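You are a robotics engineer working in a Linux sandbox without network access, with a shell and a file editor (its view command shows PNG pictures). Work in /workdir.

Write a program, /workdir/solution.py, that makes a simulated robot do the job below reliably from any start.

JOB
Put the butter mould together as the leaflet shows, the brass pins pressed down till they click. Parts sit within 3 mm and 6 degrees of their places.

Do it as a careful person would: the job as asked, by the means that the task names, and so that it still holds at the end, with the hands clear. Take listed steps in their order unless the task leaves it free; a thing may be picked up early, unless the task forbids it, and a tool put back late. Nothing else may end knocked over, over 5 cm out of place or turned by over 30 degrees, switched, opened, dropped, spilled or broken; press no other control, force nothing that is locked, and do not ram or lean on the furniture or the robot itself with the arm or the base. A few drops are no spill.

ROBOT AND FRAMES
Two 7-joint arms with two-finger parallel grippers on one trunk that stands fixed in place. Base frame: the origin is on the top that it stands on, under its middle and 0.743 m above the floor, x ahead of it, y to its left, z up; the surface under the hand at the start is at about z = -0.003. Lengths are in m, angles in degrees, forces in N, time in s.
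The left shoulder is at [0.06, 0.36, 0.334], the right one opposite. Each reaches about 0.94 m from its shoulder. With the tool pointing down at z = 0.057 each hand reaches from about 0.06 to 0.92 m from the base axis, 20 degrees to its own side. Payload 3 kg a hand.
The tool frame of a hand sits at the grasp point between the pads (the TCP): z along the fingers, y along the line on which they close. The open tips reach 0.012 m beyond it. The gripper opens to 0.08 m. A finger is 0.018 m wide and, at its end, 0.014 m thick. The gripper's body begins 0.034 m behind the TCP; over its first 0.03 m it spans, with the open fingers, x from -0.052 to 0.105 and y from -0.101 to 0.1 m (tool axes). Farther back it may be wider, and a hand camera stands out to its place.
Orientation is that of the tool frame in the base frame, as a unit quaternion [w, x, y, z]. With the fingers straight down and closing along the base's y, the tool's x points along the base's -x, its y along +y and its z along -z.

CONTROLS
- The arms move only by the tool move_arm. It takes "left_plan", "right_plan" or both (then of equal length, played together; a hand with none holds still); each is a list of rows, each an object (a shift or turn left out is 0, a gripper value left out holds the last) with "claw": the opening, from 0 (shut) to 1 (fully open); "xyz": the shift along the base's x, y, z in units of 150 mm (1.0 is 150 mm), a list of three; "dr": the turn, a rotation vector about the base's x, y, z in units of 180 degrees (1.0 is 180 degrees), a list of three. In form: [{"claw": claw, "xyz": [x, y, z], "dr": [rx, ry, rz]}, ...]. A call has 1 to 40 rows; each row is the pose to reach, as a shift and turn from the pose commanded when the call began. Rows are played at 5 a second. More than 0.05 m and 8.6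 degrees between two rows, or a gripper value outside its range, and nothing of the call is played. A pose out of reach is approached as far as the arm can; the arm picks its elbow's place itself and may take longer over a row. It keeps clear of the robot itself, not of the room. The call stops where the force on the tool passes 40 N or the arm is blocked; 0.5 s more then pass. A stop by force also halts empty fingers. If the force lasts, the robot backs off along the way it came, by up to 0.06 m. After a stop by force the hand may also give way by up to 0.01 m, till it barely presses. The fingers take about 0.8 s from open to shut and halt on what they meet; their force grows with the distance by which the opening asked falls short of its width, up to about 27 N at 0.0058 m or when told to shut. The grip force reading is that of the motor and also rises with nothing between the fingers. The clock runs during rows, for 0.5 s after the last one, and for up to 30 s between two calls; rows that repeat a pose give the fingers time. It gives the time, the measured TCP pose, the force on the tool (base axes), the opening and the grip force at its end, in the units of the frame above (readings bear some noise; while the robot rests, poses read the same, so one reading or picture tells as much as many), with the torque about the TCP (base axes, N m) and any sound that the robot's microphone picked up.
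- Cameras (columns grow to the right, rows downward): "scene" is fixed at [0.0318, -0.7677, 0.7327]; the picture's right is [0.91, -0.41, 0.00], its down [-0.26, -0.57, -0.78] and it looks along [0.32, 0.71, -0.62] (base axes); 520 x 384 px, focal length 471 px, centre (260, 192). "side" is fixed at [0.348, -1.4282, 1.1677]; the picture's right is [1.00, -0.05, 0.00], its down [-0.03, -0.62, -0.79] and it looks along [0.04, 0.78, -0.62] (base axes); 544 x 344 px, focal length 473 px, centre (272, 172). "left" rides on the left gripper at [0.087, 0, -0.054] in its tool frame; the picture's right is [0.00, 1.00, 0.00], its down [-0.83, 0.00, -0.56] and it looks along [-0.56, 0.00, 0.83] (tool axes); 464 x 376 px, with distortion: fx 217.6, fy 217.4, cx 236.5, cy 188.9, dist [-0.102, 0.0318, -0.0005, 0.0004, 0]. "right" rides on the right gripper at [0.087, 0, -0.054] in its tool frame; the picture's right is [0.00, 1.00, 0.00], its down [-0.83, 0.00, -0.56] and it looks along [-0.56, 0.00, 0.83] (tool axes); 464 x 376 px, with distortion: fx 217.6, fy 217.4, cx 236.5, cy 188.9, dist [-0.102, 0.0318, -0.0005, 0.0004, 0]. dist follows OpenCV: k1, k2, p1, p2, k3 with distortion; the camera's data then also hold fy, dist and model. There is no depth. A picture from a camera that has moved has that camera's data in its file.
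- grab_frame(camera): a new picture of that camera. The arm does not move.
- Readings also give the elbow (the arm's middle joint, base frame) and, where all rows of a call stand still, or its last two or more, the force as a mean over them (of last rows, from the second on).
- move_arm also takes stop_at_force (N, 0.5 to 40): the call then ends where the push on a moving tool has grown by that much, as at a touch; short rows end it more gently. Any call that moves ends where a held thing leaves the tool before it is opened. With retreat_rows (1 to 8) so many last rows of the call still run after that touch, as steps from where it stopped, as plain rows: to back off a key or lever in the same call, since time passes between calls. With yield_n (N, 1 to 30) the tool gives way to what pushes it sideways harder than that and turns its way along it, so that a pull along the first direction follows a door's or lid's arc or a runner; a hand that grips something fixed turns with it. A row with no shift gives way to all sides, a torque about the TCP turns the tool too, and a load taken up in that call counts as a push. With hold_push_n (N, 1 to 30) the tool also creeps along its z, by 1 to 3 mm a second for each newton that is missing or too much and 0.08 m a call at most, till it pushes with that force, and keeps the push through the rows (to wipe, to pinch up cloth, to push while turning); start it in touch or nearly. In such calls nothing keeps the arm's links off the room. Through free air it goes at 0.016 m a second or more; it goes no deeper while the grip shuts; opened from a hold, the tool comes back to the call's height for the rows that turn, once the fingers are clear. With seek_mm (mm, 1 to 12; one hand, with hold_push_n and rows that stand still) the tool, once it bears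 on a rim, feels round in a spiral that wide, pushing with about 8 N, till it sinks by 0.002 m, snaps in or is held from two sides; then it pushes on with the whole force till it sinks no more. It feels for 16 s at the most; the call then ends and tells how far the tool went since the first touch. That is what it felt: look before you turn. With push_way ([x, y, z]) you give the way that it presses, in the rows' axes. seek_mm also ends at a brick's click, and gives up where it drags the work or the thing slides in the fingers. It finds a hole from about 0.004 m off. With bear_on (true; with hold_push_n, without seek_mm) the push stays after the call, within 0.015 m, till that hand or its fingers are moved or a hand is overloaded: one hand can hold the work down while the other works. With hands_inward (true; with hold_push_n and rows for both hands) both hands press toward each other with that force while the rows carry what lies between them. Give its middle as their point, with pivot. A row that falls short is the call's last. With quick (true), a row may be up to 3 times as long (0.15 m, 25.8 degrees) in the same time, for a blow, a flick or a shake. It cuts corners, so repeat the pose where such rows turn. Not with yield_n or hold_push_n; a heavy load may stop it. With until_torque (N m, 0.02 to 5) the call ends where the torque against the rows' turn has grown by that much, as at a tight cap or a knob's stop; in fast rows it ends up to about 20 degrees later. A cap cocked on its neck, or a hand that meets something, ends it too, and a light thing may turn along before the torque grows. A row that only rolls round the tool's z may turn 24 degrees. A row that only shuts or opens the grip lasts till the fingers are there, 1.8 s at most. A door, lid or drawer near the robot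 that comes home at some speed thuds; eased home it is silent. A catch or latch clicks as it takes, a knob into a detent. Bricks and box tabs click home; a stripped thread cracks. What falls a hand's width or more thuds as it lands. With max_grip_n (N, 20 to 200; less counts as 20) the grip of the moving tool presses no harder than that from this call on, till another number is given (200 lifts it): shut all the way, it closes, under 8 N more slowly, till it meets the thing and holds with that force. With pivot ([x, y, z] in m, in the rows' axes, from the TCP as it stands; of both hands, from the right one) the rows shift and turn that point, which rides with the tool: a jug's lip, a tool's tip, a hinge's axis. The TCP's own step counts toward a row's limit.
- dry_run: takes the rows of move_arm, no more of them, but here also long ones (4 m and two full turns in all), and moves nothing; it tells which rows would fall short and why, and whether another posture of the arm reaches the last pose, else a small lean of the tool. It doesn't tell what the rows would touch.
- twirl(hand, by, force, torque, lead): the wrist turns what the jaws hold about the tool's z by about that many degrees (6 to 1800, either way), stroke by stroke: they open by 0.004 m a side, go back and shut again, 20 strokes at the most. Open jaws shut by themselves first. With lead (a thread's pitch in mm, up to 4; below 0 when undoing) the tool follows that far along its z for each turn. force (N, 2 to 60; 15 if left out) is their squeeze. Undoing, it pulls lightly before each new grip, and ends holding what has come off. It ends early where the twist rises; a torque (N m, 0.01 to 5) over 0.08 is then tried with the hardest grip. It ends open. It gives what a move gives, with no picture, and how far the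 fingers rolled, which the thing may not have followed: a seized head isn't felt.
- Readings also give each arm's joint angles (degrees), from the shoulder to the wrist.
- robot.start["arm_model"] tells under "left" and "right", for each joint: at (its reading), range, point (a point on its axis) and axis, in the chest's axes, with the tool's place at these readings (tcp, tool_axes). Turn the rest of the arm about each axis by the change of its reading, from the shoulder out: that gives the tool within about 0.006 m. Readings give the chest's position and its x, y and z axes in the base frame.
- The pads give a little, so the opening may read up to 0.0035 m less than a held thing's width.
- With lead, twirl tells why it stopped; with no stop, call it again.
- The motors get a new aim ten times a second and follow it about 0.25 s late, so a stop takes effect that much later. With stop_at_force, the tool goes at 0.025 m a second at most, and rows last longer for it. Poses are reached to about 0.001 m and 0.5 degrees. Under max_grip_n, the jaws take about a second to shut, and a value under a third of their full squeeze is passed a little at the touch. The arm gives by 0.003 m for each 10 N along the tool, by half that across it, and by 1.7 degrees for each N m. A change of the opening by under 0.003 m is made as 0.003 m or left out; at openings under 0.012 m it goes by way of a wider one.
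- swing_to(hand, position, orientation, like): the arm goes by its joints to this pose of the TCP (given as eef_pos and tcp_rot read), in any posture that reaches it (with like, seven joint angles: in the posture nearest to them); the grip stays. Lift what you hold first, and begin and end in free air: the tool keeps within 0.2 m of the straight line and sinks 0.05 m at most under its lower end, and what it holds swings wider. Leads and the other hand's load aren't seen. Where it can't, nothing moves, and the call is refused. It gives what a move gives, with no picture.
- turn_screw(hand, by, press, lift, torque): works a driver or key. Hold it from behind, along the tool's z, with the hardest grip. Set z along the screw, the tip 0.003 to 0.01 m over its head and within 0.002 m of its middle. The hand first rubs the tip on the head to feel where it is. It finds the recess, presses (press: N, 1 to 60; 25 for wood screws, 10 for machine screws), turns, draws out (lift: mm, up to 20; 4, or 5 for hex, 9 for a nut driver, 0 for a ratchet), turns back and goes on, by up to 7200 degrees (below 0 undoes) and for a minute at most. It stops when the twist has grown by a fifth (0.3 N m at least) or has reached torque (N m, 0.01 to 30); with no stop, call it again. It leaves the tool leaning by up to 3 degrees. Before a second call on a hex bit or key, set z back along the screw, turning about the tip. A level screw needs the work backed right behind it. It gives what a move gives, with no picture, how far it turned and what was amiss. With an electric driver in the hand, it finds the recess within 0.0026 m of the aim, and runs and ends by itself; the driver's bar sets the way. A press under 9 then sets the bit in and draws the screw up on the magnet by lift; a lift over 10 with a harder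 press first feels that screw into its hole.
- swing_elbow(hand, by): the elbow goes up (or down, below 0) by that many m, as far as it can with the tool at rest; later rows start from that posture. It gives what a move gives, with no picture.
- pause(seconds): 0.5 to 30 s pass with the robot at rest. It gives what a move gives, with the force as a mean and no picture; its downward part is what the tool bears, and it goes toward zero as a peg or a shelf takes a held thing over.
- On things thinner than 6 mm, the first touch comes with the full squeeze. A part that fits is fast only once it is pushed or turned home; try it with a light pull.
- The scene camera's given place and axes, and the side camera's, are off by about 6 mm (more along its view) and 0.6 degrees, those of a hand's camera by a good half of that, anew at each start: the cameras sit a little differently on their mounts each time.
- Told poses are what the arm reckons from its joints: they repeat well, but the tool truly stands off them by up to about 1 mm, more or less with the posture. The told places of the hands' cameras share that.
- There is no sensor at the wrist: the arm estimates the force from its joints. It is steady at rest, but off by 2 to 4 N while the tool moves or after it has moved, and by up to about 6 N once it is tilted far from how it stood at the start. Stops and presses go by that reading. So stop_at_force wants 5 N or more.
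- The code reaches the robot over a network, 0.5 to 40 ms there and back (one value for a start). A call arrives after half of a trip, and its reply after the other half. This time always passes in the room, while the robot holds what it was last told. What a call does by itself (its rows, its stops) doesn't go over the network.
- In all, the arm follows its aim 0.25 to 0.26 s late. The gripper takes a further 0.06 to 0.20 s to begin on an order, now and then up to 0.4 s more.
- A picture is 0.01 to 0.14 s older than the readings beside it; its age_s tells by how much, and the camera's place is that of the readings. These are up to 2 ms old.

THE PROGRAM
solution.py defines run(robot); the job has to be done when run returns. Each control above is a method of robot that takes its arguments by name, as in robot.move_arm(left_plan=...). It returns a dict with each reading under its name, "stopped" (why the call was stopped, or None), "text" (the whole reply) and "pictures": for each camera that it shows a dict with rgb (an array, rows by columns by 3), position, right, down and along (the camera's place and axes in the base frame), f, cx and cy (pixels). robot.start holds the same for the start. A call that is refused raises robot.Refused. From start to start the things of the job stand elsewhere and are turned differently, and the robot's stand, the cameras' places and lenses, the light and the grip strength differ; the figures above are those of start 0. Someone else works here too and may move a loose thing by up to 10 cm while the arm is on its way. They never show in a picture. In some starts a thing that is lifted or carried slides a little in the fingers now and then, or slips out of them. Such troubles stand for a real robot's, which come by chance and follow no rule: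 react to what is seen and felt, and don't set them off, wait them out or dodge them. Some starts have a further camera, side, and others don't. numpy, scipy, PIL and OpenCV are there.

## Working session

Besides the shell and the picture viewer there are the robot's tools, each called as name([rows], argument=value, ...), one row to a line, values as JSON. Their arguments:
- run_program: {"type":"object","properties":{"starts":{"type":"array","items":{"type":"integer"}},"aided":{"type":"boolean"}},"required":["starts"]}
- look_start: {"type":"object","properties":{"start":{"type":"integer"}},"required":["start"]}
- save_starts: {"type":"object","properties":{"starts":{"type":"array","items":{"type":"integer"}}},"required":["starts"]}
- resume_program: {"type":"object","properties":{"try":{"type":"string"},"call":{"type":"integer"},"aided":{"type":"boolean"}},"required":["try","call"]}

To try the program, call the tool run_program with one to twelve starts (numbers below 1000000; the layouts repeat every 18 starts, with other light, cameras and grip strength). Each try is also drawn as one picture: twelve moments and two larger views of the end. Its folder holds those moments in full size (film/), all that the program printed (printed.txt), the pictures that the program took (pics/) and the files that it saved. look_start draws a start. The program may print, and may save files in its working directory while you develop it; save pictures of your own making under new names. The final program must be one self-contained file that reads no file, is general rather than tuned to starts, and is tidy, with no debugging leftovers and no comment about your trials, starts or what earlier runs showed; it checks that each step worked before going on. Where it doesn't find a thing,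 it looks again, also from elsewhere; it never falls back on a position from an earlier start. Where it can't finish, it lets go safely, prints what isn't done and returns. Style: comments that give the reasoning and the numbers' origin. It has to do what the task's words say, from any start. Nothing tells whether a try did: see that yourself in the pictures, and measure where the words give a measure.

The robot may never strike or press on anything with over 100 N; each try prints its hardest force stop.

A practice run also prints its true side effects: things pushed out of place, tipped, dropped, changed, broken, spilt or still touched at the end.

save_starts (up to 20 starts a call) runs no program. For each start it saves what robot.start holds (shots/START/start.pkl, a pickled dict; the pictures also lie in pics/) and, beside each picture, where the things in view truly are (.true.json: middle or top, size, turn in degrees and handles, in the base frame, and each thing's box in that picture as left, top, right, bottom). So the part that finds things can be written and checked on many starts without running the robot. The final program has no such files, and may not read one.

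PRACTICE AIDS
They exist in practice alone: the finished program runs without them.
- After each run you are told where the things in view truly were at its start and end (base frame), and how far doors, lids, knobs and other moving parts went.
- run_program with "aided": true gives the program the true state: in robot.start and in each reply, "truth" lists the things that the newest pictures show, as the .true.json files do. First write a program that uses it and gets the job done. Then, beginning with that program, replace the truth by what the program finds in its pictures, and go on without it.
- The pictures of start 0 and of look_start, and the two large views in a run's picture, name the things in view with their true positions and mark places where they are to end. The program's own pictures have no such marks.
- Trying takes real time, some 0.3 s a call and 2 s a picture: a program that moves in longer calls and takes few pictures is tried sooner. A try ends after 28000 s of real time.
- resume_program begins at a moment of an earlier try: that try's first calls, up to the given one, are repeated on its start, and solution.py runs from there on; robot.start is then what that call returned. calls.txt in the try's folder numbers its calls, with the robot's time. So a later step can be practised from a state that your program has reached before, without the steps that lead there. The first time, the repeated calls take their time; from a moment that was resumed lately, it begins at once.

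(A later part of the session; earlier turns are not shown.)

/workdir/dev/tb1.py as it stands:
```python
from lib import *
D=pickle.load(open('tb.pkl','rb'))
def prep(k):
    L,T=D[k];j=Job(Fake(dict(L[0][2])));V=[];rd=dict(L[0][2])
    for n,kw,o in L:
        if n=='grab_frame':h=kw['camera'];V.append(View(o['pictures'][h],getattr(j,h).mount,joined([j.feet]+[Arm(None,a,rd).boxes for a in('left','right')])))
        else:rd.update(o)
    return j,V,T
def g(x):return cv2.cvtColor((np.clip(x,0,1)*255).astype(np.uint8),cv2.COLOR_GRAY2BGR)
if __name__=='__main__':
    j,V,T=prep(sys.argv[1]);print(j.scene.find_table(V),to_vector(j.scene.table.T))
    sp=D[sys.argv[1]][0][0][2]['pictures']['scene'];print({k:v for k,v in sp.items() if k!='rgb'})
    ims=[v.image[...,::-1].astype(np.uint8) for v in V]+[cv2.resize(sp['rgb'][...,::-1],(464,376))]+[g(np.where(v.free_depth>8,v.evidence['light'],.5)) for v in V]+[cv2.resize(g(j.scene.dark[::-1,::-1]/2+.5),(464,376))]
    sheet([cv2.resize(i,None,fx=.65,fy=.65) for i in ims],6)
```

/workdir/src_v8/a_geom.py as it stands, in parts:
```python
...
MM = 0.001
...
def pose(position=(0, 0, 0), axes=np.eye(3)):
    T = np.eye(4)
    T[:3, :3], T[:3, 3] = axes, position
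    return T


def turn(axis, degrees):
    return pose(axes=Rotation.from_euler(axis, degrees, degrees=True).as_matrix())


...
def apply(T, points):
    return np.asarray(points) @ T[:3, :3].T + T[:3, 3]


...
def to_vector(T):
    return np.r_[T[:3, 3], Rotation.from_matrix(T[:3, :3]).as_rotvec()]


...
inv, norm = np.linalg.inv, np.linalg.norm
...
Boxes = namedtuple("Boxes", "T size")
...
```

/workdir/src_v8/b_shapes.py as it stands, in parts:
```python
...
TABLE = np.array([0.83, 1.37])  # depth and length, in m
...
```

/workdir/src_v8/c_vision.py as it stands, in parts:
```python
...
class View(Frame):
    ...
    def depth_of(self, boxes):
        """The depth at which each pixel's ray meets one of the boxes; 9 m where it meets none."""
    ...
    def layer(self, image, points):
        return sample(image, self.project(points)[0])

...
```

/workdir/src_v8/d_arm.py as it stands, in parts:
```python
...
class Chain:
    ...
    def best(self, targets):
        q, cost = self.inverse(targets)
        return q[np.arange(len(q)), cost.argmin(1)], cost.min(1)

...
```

```bash
cd /workdir && cat src/d_arm.py; grep -n "ROOM\|TABLE" src/b_shapes.py; sed -n 305,320p src/c_vision.py
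```

```text
# ---------------------------------------------------------------------------
# The arms
# ---------------------------------------------------------------------------

CAMERA = pose((0.087, 0, -0.054)) @ turn("y", -34)  # a hand camera in its tool frame, looking along z
# Ways to look at a point: the camera's heading, its slant from the vertical, and a factor on its distance.
STANCES = np.array(list(itertools.product(range(-180, 180, 15), range(0, 61, 12), (1, 1.25, 1.55, 1.9))))
# The foot and the leaning pole of the stand between the arms.
STAND = joined([boxes_around([cuboid(110, 110, (0, 60)), cuboid((-110, 70), 56, (60, 115))], 5 * MM),
                capsule(np.array([0, 0, 0.11]), (-0.12, 0, 0.9), 0.03)])


def hand_solids(opening):
    """Fingers and body of a hand in its tool frame, from the gripper's data and its looks."""
    w = opening / 2 / MM
    fingers = [cuboid(width, (w * s, (w + thick) * s), z) for s in BOTH
               for width, thick, z in ((20, 15, (-10, 12)), (21, 21, (-22, -10)), (23, 27, (-36, -22)))]
    body = [cuboid(46, 204, (-60, -34)), cuboid(64, 204, (-100, -60)), cuboid((-52, -20), 44, (-80, -45)),
            cuboid((78, 107), 26, (-78, -46)), cuboid((30, 100), 24, (-125, -70))]  # camera and its rod
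    return fingers, body


def hand_boxes(opening, margin=MM):
    """The hand, with a margin round the fingers, which are aimed by eye, and thrice that round the rest."""
    fingers, body = hand_solids(opening)
    return joined([boxes_around(fingers, margin), boxes_around(body, 3 * margin)])


def backed(tools, distance):
    """Tool poses drawn back as steeply upward as the fingers can slide off what is between them."""
    way = unit((0, 0, 1, 0) - tools[..., 2, 1, None] * tools[..., 1])
    return tools + distance * way[..., None] * (0, 0, 0, 1)


def spun(v, axis, angle):
    """Vectors turned about a unit axis."""
    along, angle = (v @ axis)[..., None] * axis, angle[..., None]
    return along + np.cos(angle) * (v - along) + np.sin(angle) * np.cross(axis, v)


def angle_about(axis, u, v):
    """The turn about the axis that brings u nearest to v."""
    return np.arctan2(np.cross(u, v) @ axis, (u * v).sum(-1) - (u @ axis) * (v @ axis))


def angle_giving(axis, u, v, product, branch):
    """The turn of u about the axis after which u . v equals the product (NaN if there is none)."""
    most = norm(np.cross(u, axis), axis=-1) * norm(np.cross(v, axis), axis=-1) + 1e-12
    cosine = (product - (u @ axis) * (v @ axis)) / most
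    return angle_about(axis, u, v) + branch * np.arccos(np.where(abs(cosine) <= 1, cosine, np.nan))


class Chain:
    """Kinematics and bulk of one arm, from robot.start["arm_model"]. Works on stacks of postures."""

    def __init__(self, model, chest):
        self.rest, self.limits = np.radians(model["at"]), np.radians(model["range"])
        p = self.points = apply(chest, model["point"])
        a = np.array(model["axis"]) @ chest[:3, :3].T
        a = self.axes = a / norm(a, axis=1, keepdims=True)
        self.tool = chest @ pose(model["tcp"], Rotation.from_matrix(np.transpose(model["tool_axes"])).as_matrix())
        self.shoulder = p[0]
        self.twists = np.zeros((7, 4, 4))
        self.twists[:, :3, :3], self.twists[:, :3, 3] = np.cross(np.eye(3), a[:, None]), np.cross(p, a)
        forearm = p[4] + a[4] * ((p[3] - p[4]) @ a[4])
        flange = self.tool[:3, 2]
        # Capsules 0.1 to 0.13 m thick round the links and joint housings, by carrying joint.
        links = [(0, capsule(p[0] - (0, 0, 0.33), p[0], 0.06)),
                 (0, capsule(p[1] - 0.07 * a[1], p[1] + 0.07 * a[1], 0.065)),
                 *[(0, capsule(p[0] - (0, 0, 0.14), p[0] + 0.07 * s * a[1], 0.055)) for s in BOTH],
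                 (1, capsule(p[1], p[2], 0.06)),
                 (2, capsule(p[3] - 0.06 * a[3], p[3] + 0.06 * a[3], 0.06)),
                 (3, capsule(forearm, p[4], 0.06)),
                 (4, capsule(p[5] - 0.08 * a[5], p[5] + 0.08 * a[5], 0.05)),
                 (6, capsule(p[6] - 0.05 * flange, p[6] - 0.14 * flange, 0.05))]
        self.carrier, self.links = [j for j, _ in links], joined([c for _, c in links])
        # The arm's fixed foot is 0.14 m high and wide, and longer to the rear.
        self.foot = moved(pose(p[0] * (1, 1, 0)), boxes_around([cuboid((-90, 0), 6, (0, 100))], 0.07))

    def shifts(self, q):
        """How each link has moved from the rest posture: (n, 7, 4, 4)."""
        angle = (np.atleast_2d(q) - self.rest)[..., None, None]
        D = np.eye(4) + np.sin(angle) * self.twists + (1 - np.cos(angle)) * (self.twists @ self.twists)
        for j in range(1, 7):
            D[:, j] = D[:, j - 1] @ D[:, j]
        return D

    def forward(self, q):
        return self.shifts(q)[:, 6] @ self.tool

    def inverse(self, targets):
        """Postures (n, 48, 7) for n tool poses, each with a cost: infinite if it is not possible.

        The last joint is tried every 15 degrees. The other six then follow in closed
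        form, in two branches, since axes 1 to 3 meet in the shoulder and 5 and 6 in the wrist.
        """
        a, (shoulder, elbow, wrist, flange) = self.axes, self.points[[0, 3, 4, 6]]
        back = (self.tool @ inv(targets))[:, None, None]  # takes each target to the rest pose

        def backward(v, joints):
            v = (back[..., :3, :3] @ v[..., None])[..., 0]
            for j in joints:
                v = spun(v, a[j], d[j])
            return v

        across = np.cross((0, 0, 1), targets[:, None, None, :3, 3] - shoulder)
        across /= norm(across, axis=-1, keepdims=True)  # axes 4 and 6 of an upright arm
        d = {6: angle_about(a[6], backward(across, ()), a[5]) + np.radians(np.arange(0, 360, 15))[:, None]}
        reach = spun(backward(shoulder, ()) + back[..., :3, 3] - flange, a[6], d[6]) + flange - wrist
        fore, upper = wrist - elbow, shoulder - elbow
        bend = -np.sign(angle_about(a[3], fore, upper))
        d[3] = angle_giving(a[3], fore, upper, (fore @ fore + upper @ upper - (reach ** 2).sum(-1)) / 2, bend)
        folded = spun(upper, a[3], -d[3]) - fore
        d[5] = angle_giving(a[5], reach, a[4], folded @ a[4], np.array(BOTH))
        d[4] = angle_about(a[4], spun(reach, a[5], d[5]), folded)
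        first, second = (backward(axis, (6, 5, 4, 3)) for axis in a[:2])
        d[2] = (angle_giving(a[2], first, a[1], 0, 1) + self.rest[2] + np.pi / 2) % np.pi - np.pi / 2 - self.rest[2]
        d[1] = angle_about(a[1], spun(first, a[2], d[2]), a[0])
        d[0] = angle_about(a[0], spun(spun(second, a[2], d[2]), a[1], d[1]), a[1])
        q = self.rest + np.stack(np.broadcast_arrays(*(d[j] for j in range(7))), -1)
        centre = self.limits.mean(1)
        q = (q - centre + np.pi) % (2 * np.pi) - np.pi + centre
        spare = np.degrees(np.minimum(q - self.limits[:, 0], self.limits[:, 1] - q).min(-1))
        lean = np.degrees(np.arccos(np.clip(backward(across, (6, 5, 4)) @ a[3], -1, 1)))
        # An upright elbow, untwisted links and room to the joints' limits cost least.
        cost = (lean / 30) ** 2 + abs(q[..., 2]) / 4 + q[..., 4] ** 2 + np.maximum(0, 12 - spare) / 6
        cost = np.where((spare > 3) & (lean < 65), cost, np.inf)
        return q.reshape(-1, 48, 7), cost.reshape(-1, 48)

    def best(self, targets):
        q, cost = self.inverse(targets)
        return q[np.arange(len(q)), cost.argmin(1)], cost.min(1)

    def boxes(self, q, on_tool):
        D = self.shifts(q)
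        links = Boxes(D[:, self.carrier] @ self.links.T, self.links.size)
        return joined([links, moved(D[:, 6] @ self.tool, on_tool)])

    def room(self, q, on_tool, obstacles):
        """Clearance of each posture from the obstacles and from the arm's own column."""
        boxes = self.boxes(q, on_tool)
        boxes.size[5:9, 3] += 0.01  # the robot places its elbow itself, so the outer links need some play
        T, size = some(boxes, 7)
        column = clearance(Boxes(inv(self.shifts(q)[:, :1]) @ T, size), some(self.links, 0, 4))
        return np.minimum(clearance(some(boxes, 5), obstacles), column - 0.005)


@cache
def grasps(shape):
    """Ways to hold a part: tool poses in its frame, their widths and costs, and which are deep and central.

    The fingers come through any face of a grip box, 24 mm deep (a pad's length) or
    till 2 mm short of the far face. Best is upright and in the middle; where that
    leaves no room, the hand shifts along the part or tilts about the line it closes on.
    """
    found = []
    for box, axes in itertools.product(shape.grips, Rotation.create_group("O").as_matrix()):
        middle, (length, width, height) = box.mean(0), abs(np.ptp(box, axis=0) @ axes)
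        if width > 0.07:
            continue
        shifts = (0,) if length < 0.05 else np.linspace(-1, 1, 3 if length < 0.1 else 5) * (length / 2 - 0.02)
        depths = np.clip(height - 0.002, 0.008, 0.024) * np.array([1] if shape.is_round else [1, 0.6])
        shut = hand_boxes(width, 0)
        for shift, depth, tilt in itertools.product(shifts, depths, (0, 14, -14, 27, -27, 40, -40, 55, -55)):
            # Tilted, a corner of the 20 mm wide tip reaches deepest.
            reach = 0.012 * np.cos(np.radians(tilt)) + 0.01 * np.sin(np.radians(abs(tilt)))
            tool = pose(middle, axes) @ pose((shift, 0, depth - reach - height / 2)) @ turn("y", tilt)
            if clearance(moved(tool[None], shut), shape.boxes)[0] > -MM:
                aside = abs(shift) / 0.02 + (depth < depths[0])
                found += [(turn("z", spin) @ tool, width, abs(tilt) / 20 + aside, aside == 0)
                          for spin in ((0, 30, 60) if shape.is_round else (0,))]
    return [np.array(column) for column in zip(*found)]


def touches(*tilts):
    """Tool poses that set the shut fingertips on the origin (tilted, their lower edge), and their costs."""
    ways = list(itertools.product(range(0, 360, 15), sorted({s * tilt for tilt in tilts for s in BOTH})))
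    tools = [turn("z", yaw) @ DOWN @ turn("y", tilt) @ pose((0.007 * np.sign(tilt), 0, -0.012)) for yaw, tilt in ways]
    return np.array(tools), abs(np.array(ways)[:, 1]) / 10


class Arm:
    """One arm's controls. All arms share `readings`, the robot's latest reply."""

    def __init__(self, robot, hand, readings):
        self.robot, self.hand, self.readings = robot, hand, readings
        chest = pose(readings["chest position"], np.transpose(readings["chest axes"]))
        self.chain = Chain(readings["arm_model"][hand], chest)
        self.mount = Frame(None, pose(), play(3, 0.35))  # how its camera sits off the told pose
        self.hold = pose()  # its load's pose in the tool frame when it was taken
        self.parked = False
        self.failures = []  # tool poses that it could not get to
        self.clicked = False

    @property
    def T(self):
        w, x, y, z = self.readings[self.hand + "_tcp_rot"]
        return pose(self.readings[self.hand + "_eef_pos"], Rotation.from_quat([x, y, z, w]).as_matrix())

    @property
    def joints(self):
        return np.radians(self.readings[self.hand + "_joint angles"])

    @property
    def opening(self):
        return self.readings[self.hand + "_gripper_width"]

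    @property
    def force(self):
        return np.array(self.readings[self.hand + "_wrist_force"])

    @property
    def boxes(self):
        hand = hand_boxes(self.opening, 0)
        T, size = some(self.chain.boxes(self.joints, hand), 0, len(self.chain.carrier))
        return joined([Boxes(T[0], size), moved(self.T, hand)])  # the told pose is more exact than the model's

    def failure(self, target, why):
        """A setback to raise; the pose is remembered, so that the next plan is another."""
        self.failures.append(target)
        return Setback(f"the {self.hand} arm {why}")

    def aversion(self, targets):
        """Extra cost of tool poses over or under a failed one, fading out at 6 cm or about 35 degrees."""
        cost = np.zeros(len(targets))
        for gap in (targets - T for T in self.failures):
            unlike = norm(gap[:, :2, 3], axis=1) / 0.06 + norm(gap[:, :3, :3], axis=(1, 2)) / 0.85
            cost += 12 * np.maximum(1 - unlike, 0)
        return cost

    def play(self, rows, **options):
        reply = self.robot.move_arm(**{self.hand + "_plan": rows}, **options)
        self.readings.update(reply)
        self.clicked |= any(sound in str(reply.get("heard")) for sound in ("snap", "click"))

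    def rows_to(self, target, step):
        shift, twist = (target - self.T)[:3, 3], to_vector(target @ inv(self.T))[3:]
        count = min(40, 1 + int(max(norm(shift) / step, np.degrees(norm(twist)) / 6)))
        return [{"xyz": (shift * t / 0.15).tolist(), "dr": (twist * t / np.pi).tolist()}
                for t in np.arange(1, count + 1) / count]

    def rehearse(self, *way):
        """Make sure that the robot's own guard and joint limits allow straight moves through these poses."""
        rows = self.rows_to(way[0], 0.015) if len(way) == 1 else [self.rows_to(T, 1)[-1] for T in way]
        if "fall short" in self.robot.dry_run(**{self.hand + "_plan": rows})["text"]:
            raise self.failure(way[-1], "cannot reach its goal")

    def move(self, target, step=0.03, **options):
        """A straight move of the tool, `step` a row."""
        self.play(self.rows_to(target, step), **options)

    def set_opening(self, width):
        self.play([{"claw": min(1.0, float(width) / 0.08)}])

    def swing(self, goal, on_tool, obstacles):
        """Go to a posture by a free way."""
        self.parked = False
        for q in self.route(goal, on_tool, obstacles):
            T = self.chain.forward(q)[0]
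            x, y, z, w = Rotation.from_matrix(T[:3, :3]).as_quat().tolist()
            try:
                self.readings.update(self.robot.swing_to(hand=self.hand, position=T[:3, 3].tolist(),
                                                         orientation=[w, x, y, z], like=np.degrees(q).tolist()))
            except self.robot.Refused:
                # Then the same way in straight pieces, which cut its arcs by under 1 cm.
                count = min(40, 2 + int(abs(q - self.joints).sum() / 0.3))
                pieces = self.chain.forward(np.linspace(self.joints, q, count)[1:])
                self.rehearse(*pieces)
                for piece in pieces:
                    self.move(piece)
                    if self.readings["stopped"] or differs(self.T, piece, 0.01, 5):
                        break
            if self.readings["stopped"] or differs(self.T, T, 0.01, 5):
                raise self.failure(T, "did not get through")

    def bearing(self, point):
        x, y = (point - self.chain.shoulder)[:2]
        return np.degrees(np.arctan2(y, x))

    def out(self, bearing, radius, height):
        """A frame at this bearing and distance from the shoulder, with x pointing outward."""
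        return pose(self.chain.shoulder * (1, 1, 0)) @ turn("z", bearing) @ pose((radius, 0, height))

    def stances(self, point, distance):
        """The tool poses for STANCES; headings count from the point's bearing."""
        return np.array([pose(point) @ turn("z", self.bearing(point) + heading) @ turn("y", -slant) @ DOWN
                         @ pose((0, 0, -distance * factor)) for heading, slant, factor in STANCES]) @ inv(CAMERA)

    def route(self, goal, on_tool, obstacles):
        """Postures to swing through: straight in the joints if that is free.

        Else a tree of ways grows from each end towards high postures till the two meet.
        """
        chain = self.chain

        def free_part(a, b):
            """How far the straight way from a to b is free; it keeps a third back from what blocks it."""
            q = np.linspace(a, b, 3 + int(abs(b - a).max() / 0.05))
            blocked = chain.room(q, on_tool, obstacles) < margin
            return q[blocked.argmax() * 2 // 3] if blocked.any() else b

        def grow(tree, target):
            way = min(tree, key=lambda way: norm((way[-1] - target) * (1, 1, 1, 1, 0.5, 0.5, 0.3)))
            tree.append(way + [free_part(way[-1], target)])
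            return tree[-1]

        def targets():
            yield goal
            attitudes = [turn("z", -self.bearing(T[:3, 3])) @ pose(axes=T[:3, :3])
                         for T in chain.forward([self.joints, goal])]
            draws = np.random.default_rng(0).uniform((-140, 0.22, 0.25, 0), (140, 0.6, 0.85, 360), (400, 4))
            q, cost = chain.best(np.array([self.out(*place) @ turn("z", spin) @ attitude
                                           for *place, spin in draws for attitude in attitudes]))
            slews = np.linspace(self.joints[0], goal[0], 7)  # also each end's posture, turned at the shoulder
            q = np.vstack([q[cost < 2]] + [np.r_[slew, end[1:]] for slew in slews for end in (self.joints, goal)])
            q = q[chain.room(q, on_tool, obstacles) > margin]
            yield from q[np.argsort(norm(q - self.joints, axis=1) ** 2 + norm(q - goal, axis=1) ** 2)]

        # 2 cm of room if that can be had. An elbow next to a wall has less.
        for margin in np.minimum((0.02, 0.006), chain.room([self.joints, goal], on_tool, obstacles).min()) - MM:
            trees = [[[self.joints]], [[goal]]]
            for target, order in zip(targets(), itertools.cycle(BOTH)):
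                first, second = trees[::order]
                tip = grow(first, target)[-1]
                if grow(second, tip)[-1] is tip:
                    way, legs = trees[0][-1] + trees[1][-1][-2::-1], []
                    while len(way) > 1:  # skip the corners that can be cut
                        skip = next((k for k in range(len(way) - 1, 1, -1) if free_part(way[0], way[k]) is way[k]), 1)
                        legs, way = legs + self.legs(way[0], way[skip]), way[skip:]
                    return legs
        raise self.failure(chain.forward(goal)[0], "has no free way")

    def legs(self, a, b):
        """A way cut into legs well inside swing_to's limits on straying and sinking, lest it choose another."""
        path = self.chain.forward(np.linspace(a, b, 15))[:, :3, 3]
        if (norm(path - np.linspace(path[0], path[-1], 15), axis=1).max() < 0.15
                and path[:, 2].min() > path[[0, -1], 2].min() - 0.035):
            return [b]
        return self.legs(a, (a + b) / 2) + self.legs((a + b) / 2, b)


98:TABLE = np.array([0.83, 1.37])  # depth and length, in m
            head, *_, tip = lines[yellowness(np.hstack([lines, heads + cuboid(9, 9, 9)])).sum(1).argmax()]
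            way = unit(tip - head)
        yield pointing(tip, head)


class Scene:
    """The table, the things found on it so far, and the ways to measure them."""

    def __init__(self):
        self.table = Frame(None, pose(), play((0.001, 0.001, 10), (0.02, 0.02, 0.001)))
        self.things = []

    def group(self, thing):
        """The thing with all that sits on it."""
        return [other for other in self.things if other.rides_on(thing)]
```

```bash
cd /workdir/dev && python tb1.py 91 && python - <<'E'
from tb1 import *
import numpy as np
A=np.array([to_vector(T) for k,(L,T) in D.items() if T is not None])
print(A.min(0),A.max(0))
o=np.array([inv(T)[:2,3] for k,(L,T) in D.items() if T is not None]);print(o.min(0),o.max(0),TABLE)
E
```

```text
0.39654848 [ 1.44246726  0.76927772  0.          0.          0.         -0.67195176]
{'position': array([ 0.1102, -1.2105,  0.8667]), 'right': array([ 0.9658, -0.2592,  0.    ]), 'down': array([-0.1547, -0.5766, -0.8023]), 'along': array([ 0.208 ,  0.7748, -0.597 ]), 'f': 527.5, 'cx': 260.0, 'cy': 192.0, 'age_s': 0.034}
[ 0.23883157 -0.3145908  -0.01061697 -0.00028903 -0.00013897 -0.21816616] [0.40859592 0.26761461 0.00094963 0.0002228  0.00006893 0.63704518]
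[-0.37       -0.30000043] [-0.14999999  0.34000037] [0.83 1.37]
```

View /workdir/dev/a.png

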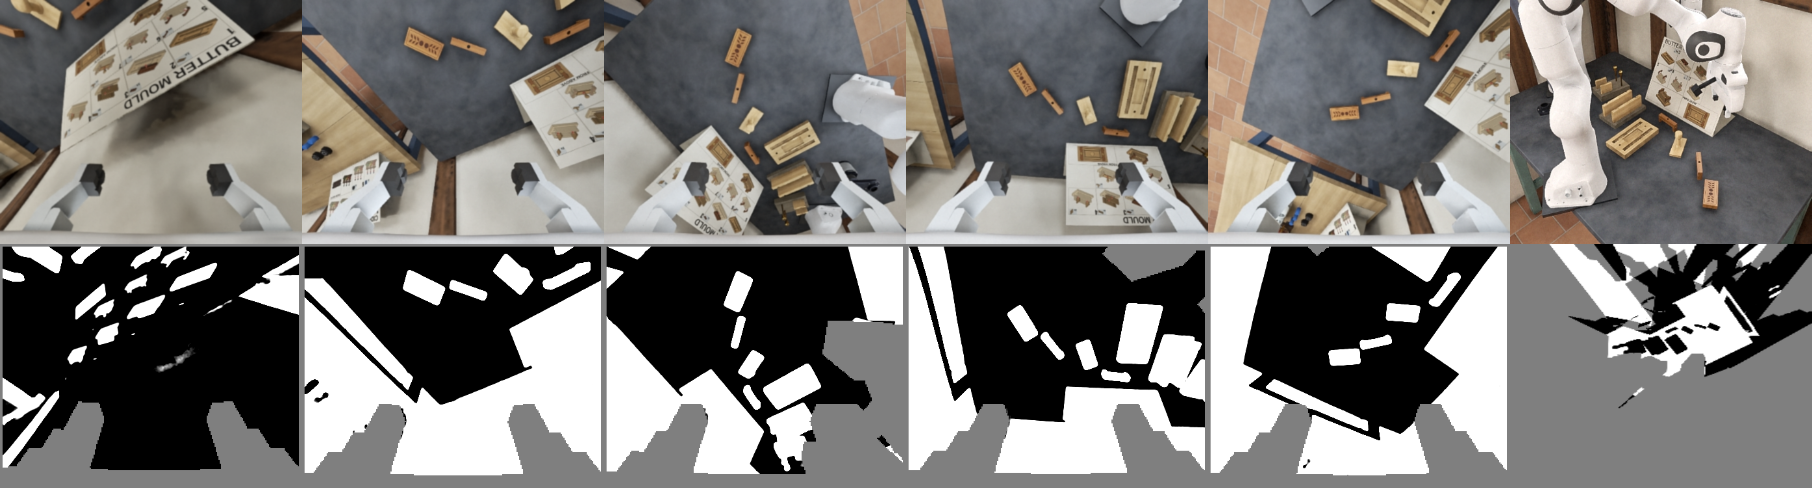

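```bash
cd /workdir/dev && cat > tb2.py <<'E'
from tb1 import *
floor = np.dstack(np.mgrid[-150:151, -150:151, :1]) * 0.01
def fit(layers,restrict=True):
    dark=sum(layers).clip(-1,1);best=[]
    for yaw in np.arange(-90, 90, 1.0):
        m = cv2.warpAffine(dark, cv2.getRotationMatrix2D((150, 150), -yaw, 1), dark.shape)
        fill = cv2.blur(m, np.round(TABLE[::-1] / 0.01).astype(int))[150:192,100:201]
        i, j = np.unravel_index(fill.argmax(), fill.shape)
        best.append((fill.max(), turn("z", yaw) @ pose((i * 0.01, j * 0.01 - .5, 0))))
    return max(best, key=lambda e: e[0])
def e(T,R):
    c=np.array([[.415,.685,0],[.415,-.685,0],[-.415,.685,0]]);return int(1000*norm(apply(T,c)[:,:2]-apply(R,c)[:,:2],axis=1).max())
for k in D:
    j,V,R=prep(k)
    Ls=[v.layer((2 - 3 * v.evidence["light"]) * (v.free_depth > 8), floor) for v in V]
    res=[fit(Ls),fit(Ls[1:]),fit(Ls[2:])]
    if R is None:R=res[1][1]
    top = Boxes(res[0][1][None], np.array([[*(TABLE / 2 + 0.03), MM, 0]]))
    sh=[]
    for v in V:
        d=(1-v.evidence['light'])*(v.free_depth>8);sh.append((d*(v.depth_of(top)<8)).sum()/d.sum())
    print(k,len(V),[(round(float(f),2),e(T,R)) for f,T in res],np.round(sh,2))
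E
python tb2.py
```

```text
1 5 [(0.39, 18), (0.37, 18), (0.37, 18)] [0.99 0.96 1.   0.97 0.98]
11 5 [(0.44, 14), (0.4, 79), (0.4, 79)] [1.   0.97 1.   0.97 0.97]
12 5 [(0.39, 9), (0.38, 14), (0.38, 14)] [0.99 0.96 1.   0.97 0.98]
16 5 [(0.51, 13), (0.34, 165), (0.34, 165)] [1.   1.   1.   0.97 0.97]
17 5 [(0.5, 13), (0.43, 13), (0.41, 85)] [1.   1.   1.   0.98 0.98]
25 5 [(0.39, 46), (0.39, 46), (0.39, 46)] [0.97 0.97 1.   0.96 0.98]
6 5 [(0.43, 11), (0.41, 14), (0.41, 14)] [0.99 0.97 1.   0.99 0.97]
8 5 [(0.45, 22), (0.44, 0), (0.44, 0)] [0.99 0.97 1.   0.98 0.97]
10 5 [(0.44, 20), (0.31, 82), (0.31, 82)] [1.   0.99 1.   0.97 0.97]
13 5 [(0.51, 0), (0.48, 0), (0.45, 18)] [1.   1.   1.   1.   0.98]
14 5 [(0.49, 0), (0.45, 20), (0.45, 20)] [1.   0.97 1.   1.   0.97]
15 5 [(0.44, 21), (0.39, 73), (0.39, 73)] [1.   0.98 1.   0.99 0.97]
2 5 [(0.43, 9), (0.37, 64), (0.37, 41)] [0.96 0.97 1.   0.97 0.97]
23 5 [(0.48, 13), (0.39, 13), (0.37, 13)] [1.   1.   1.   0.98 0.98]
3 5 [(0.52, 13), (0.41, 13), (0.4, 41)] [1.   1.   1.   0.98 0.98]
9 5 [(0.45, 10), (0.44, 10), (0.44, 10)] [1.   0.99 1.   1.   0.98]
0 5 [(0.49, 9), (0.44, 27), (0.44, 27)] [1.   0.98 1.   1.   0.97]
4 5 [(0.47, 10), (0.38, 26), (0.37, 26)] [1.   1.   1.   0.97 0.98]
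37 5 [(0.37, 20), (0.36, 20), (0.36, 20)] [0.99 0.97 1.   0.97 0.98]
42 5 [(0.44, 0), (0.42, 10), (0.42, 10)] [1.   0.98 1.   1.   0.97]
43 5 [(0.35, 18), (0.35, 18), (0.35, 18)] [0.95 0.97 1.   0.96 0.97]
50 5 [(0.51, 0), (0.46, 30), (0.46, 46)] [1.   0.97 1.   0.97 0.97]
52 5 [(0.45, 46), (0.35, 197), (0.35, 197)] [1.   1.   1.   0.98 0.97]
53 5 [(0.48, 0), (0.42, 90), (0.41, 90)] [0.99 0.99 1.   0.97 0.98]
39 5 [(0.49, 32), (0.39, 27), (0.38, 27)] [1.   1.   1.   0.98 0.98]
41 5 [(0.47, 0), (0.37, 20), (0.36, 20)] [1.   1.   1.   0.98 0.98]
44 5 [(0.42, 10), (0.41, 10), (0.41, 10)] [1.   0.97 1.   0.97 0.98]
46 5 [(0.42, 0), (0.33, 67), (0.33, 19)] [1.   1.   1.   0.97 0.98]
47 5 [(0.43, 33), (0.41, 99), (0.41, 99)] [0.98 0.97 1.   0.97 0.97]
48 5 [(0.38, 9), (0.37, 18), (0.37, 34)] [1.   0.96 1.   0.97 0.97]
54 5 [(0.46, 9), (0.43, 18), (0.44, 18)] [1.   0.98 1.   0.99 0.97]
55 5 [(0.42, 9), (0.4, 9), (0.4, 9)] [0.42 0.97 1.   0.98 0.98]
56 5 [(0.43, 10), (0.4, 10), (0.4, 10)] [1.   0.98 1.   1.   0.97]
57 5 [(0.52, 13), (0.43, 13), (0.39, 61)] [1.   1.   1.   0.98 0.98]
58 5 [(0.3, 34), (0.29, 159), (0.29, 168)] [1.   1.   1.   1.   0.97]
59 5 [(0.47, 20), (0.37, 20), (0.36, 20)] [1.   1.   1.   0.98 0.98]
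60 5 [(0.44, 10), (0.43, 17), (0.43, 17)] [0.99 0.98 1.   1.   0.97]
61 5 [(0.41, 17), (0.41, 17), (0.41, 17)] [0.98 0.97 1.   0.97 0.98]
62 5 [(0.37, 34), (0.36, 34), (0.36, 34)] [0.99 0.96 0.99 0.97 0.97]
63 5 [(0.42, 0), (0.4, 20), (0.4, 20)] [1.   0.99 1.   1.   0.98]
64 5 [(0.42, 10), (0.33, 72), (0.32, 72)] [1.   1.   1.   0.98 0.98]
65 5 [(0.42, 14), (0.39, 99), (0.39, 99)] [1.   0.97 1.   0.98 0.97]
72 5 [(0.47, 10), (0.41, 10), (0.41, 10)] [1.   0.98 1.   0.99 0.97]
73 5 [(0.4, 9), (0.37, 14), (0.37, 14)] [0.44 0.97 1.   0.97 0.98]
74 5 [(0.42, 18), (0.37, 27), (0.37, 27)] [0.5  0.97 1.   1.   0.97]
75 5 [(0.49, 19), (0.39, 21), (0.37, 85)] [0.99 1.   1.   0.98 0.98]
76 5 [(0.49, 13), (0.41, 21), (0.4, 59)] [1.   0.99 1.   0.97 0.97]
78 5 [(0.45, 11), (0.44, 20), (0.44, 20)] [1.   0.97 1.   1.   0.97]
79 5 [(0.39, 13), (0.38, 32), (0.38, 32)] [0.99 0.96 1.   0.96 0.97]
81 5 [(0.46, 0), (0.43, 0), (0.43, 0)] [1.   0.98 1.   1.   0.98]
85 5 [(0.47, 14), (0.44, 14), (0.43, 9)] [0.43 0.96 1.   0.97 0.98]
87 5 [(0.43, 0), (0.4, 51), (0.39, 51)] [1.   0.98 1.   0.99 0.97]
88 5 [(0.4, 19), (0.32, 137), (0.31, 137)] [1.   1.   1.   0.98 0.98]
101 5 [(0.44, 17), (0.4, 83), (0.4, 83)] [1.   0.97 1.   0.98 0.97]
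102 5 [(0.34, 10), (0.33, 33), (0.33, 33)] [1.   1.   1.   1.   0.98]
103 5 [(0.49, 10), (0.46, 13), (0.43, 20)] [1.   1.   1.   1.   0.98]
104 5 [(0.5, 10), (0.44, 61), (0.44, 32)] [1.   0.97 1.   0.97 0.97]
107 5 [(0.48, 13), (0.4, 105), (0.39, 105)] [1.   1.   1.   0.98 0.98]
93 5 [(0.48, 20), (0.32, 112), (0.3, 226)] [1.   0.99 1.   0.98 0.98]
95 5 [(0.49, 0), (0.35, 130), (0.35, 114)] [1.   1.   1.   0.98 0.98]
97 5 [(0.41, 33), (0.4, 17), (0.4, 33)] [0.97 0.97 1.   0.97 0.98]
98 5 [(0.41, 14), (0.4, 34), (0.4, 34)] [0.63 0.96 1.   0.97 0.98]
105 5 [(0.46, 11), (0.45, 20), (0.44, 21)] [0.99 0.99 1.   1.   0.97]
106 5 [(0.49, 28), (0.31, 142), (0.31, 142)] [1.   0.99 1.   0.98 0.98]
90 5 [(0.47, 0), (0.45, 0), (0.44, 19)] [1.   0.98 1.   1.   0.97]
91 5 [(0.36, 22), (0.32, 0), (0.32, 0)] [0.44 0.96 0.99 0.97 0.97]
92 5 [(0.44, 11), (0.37, 37), (0.37, 37)] [0.98 0.97 1.   0.97 0.97]
94 5 [(0.32, 17), (0.31, 56), (0.3, 155)] [1.   0.99 1.   1.   0.97]
96 5 [(0.44, 10), (0.43, 20), (0.43, 27)] [1.   0.98 1.   1.   0.97]
99 5 [(0.45, 22), (0.44, 44), (0.43, 44)] [1.   0.98 1.   1.   0.98]
```

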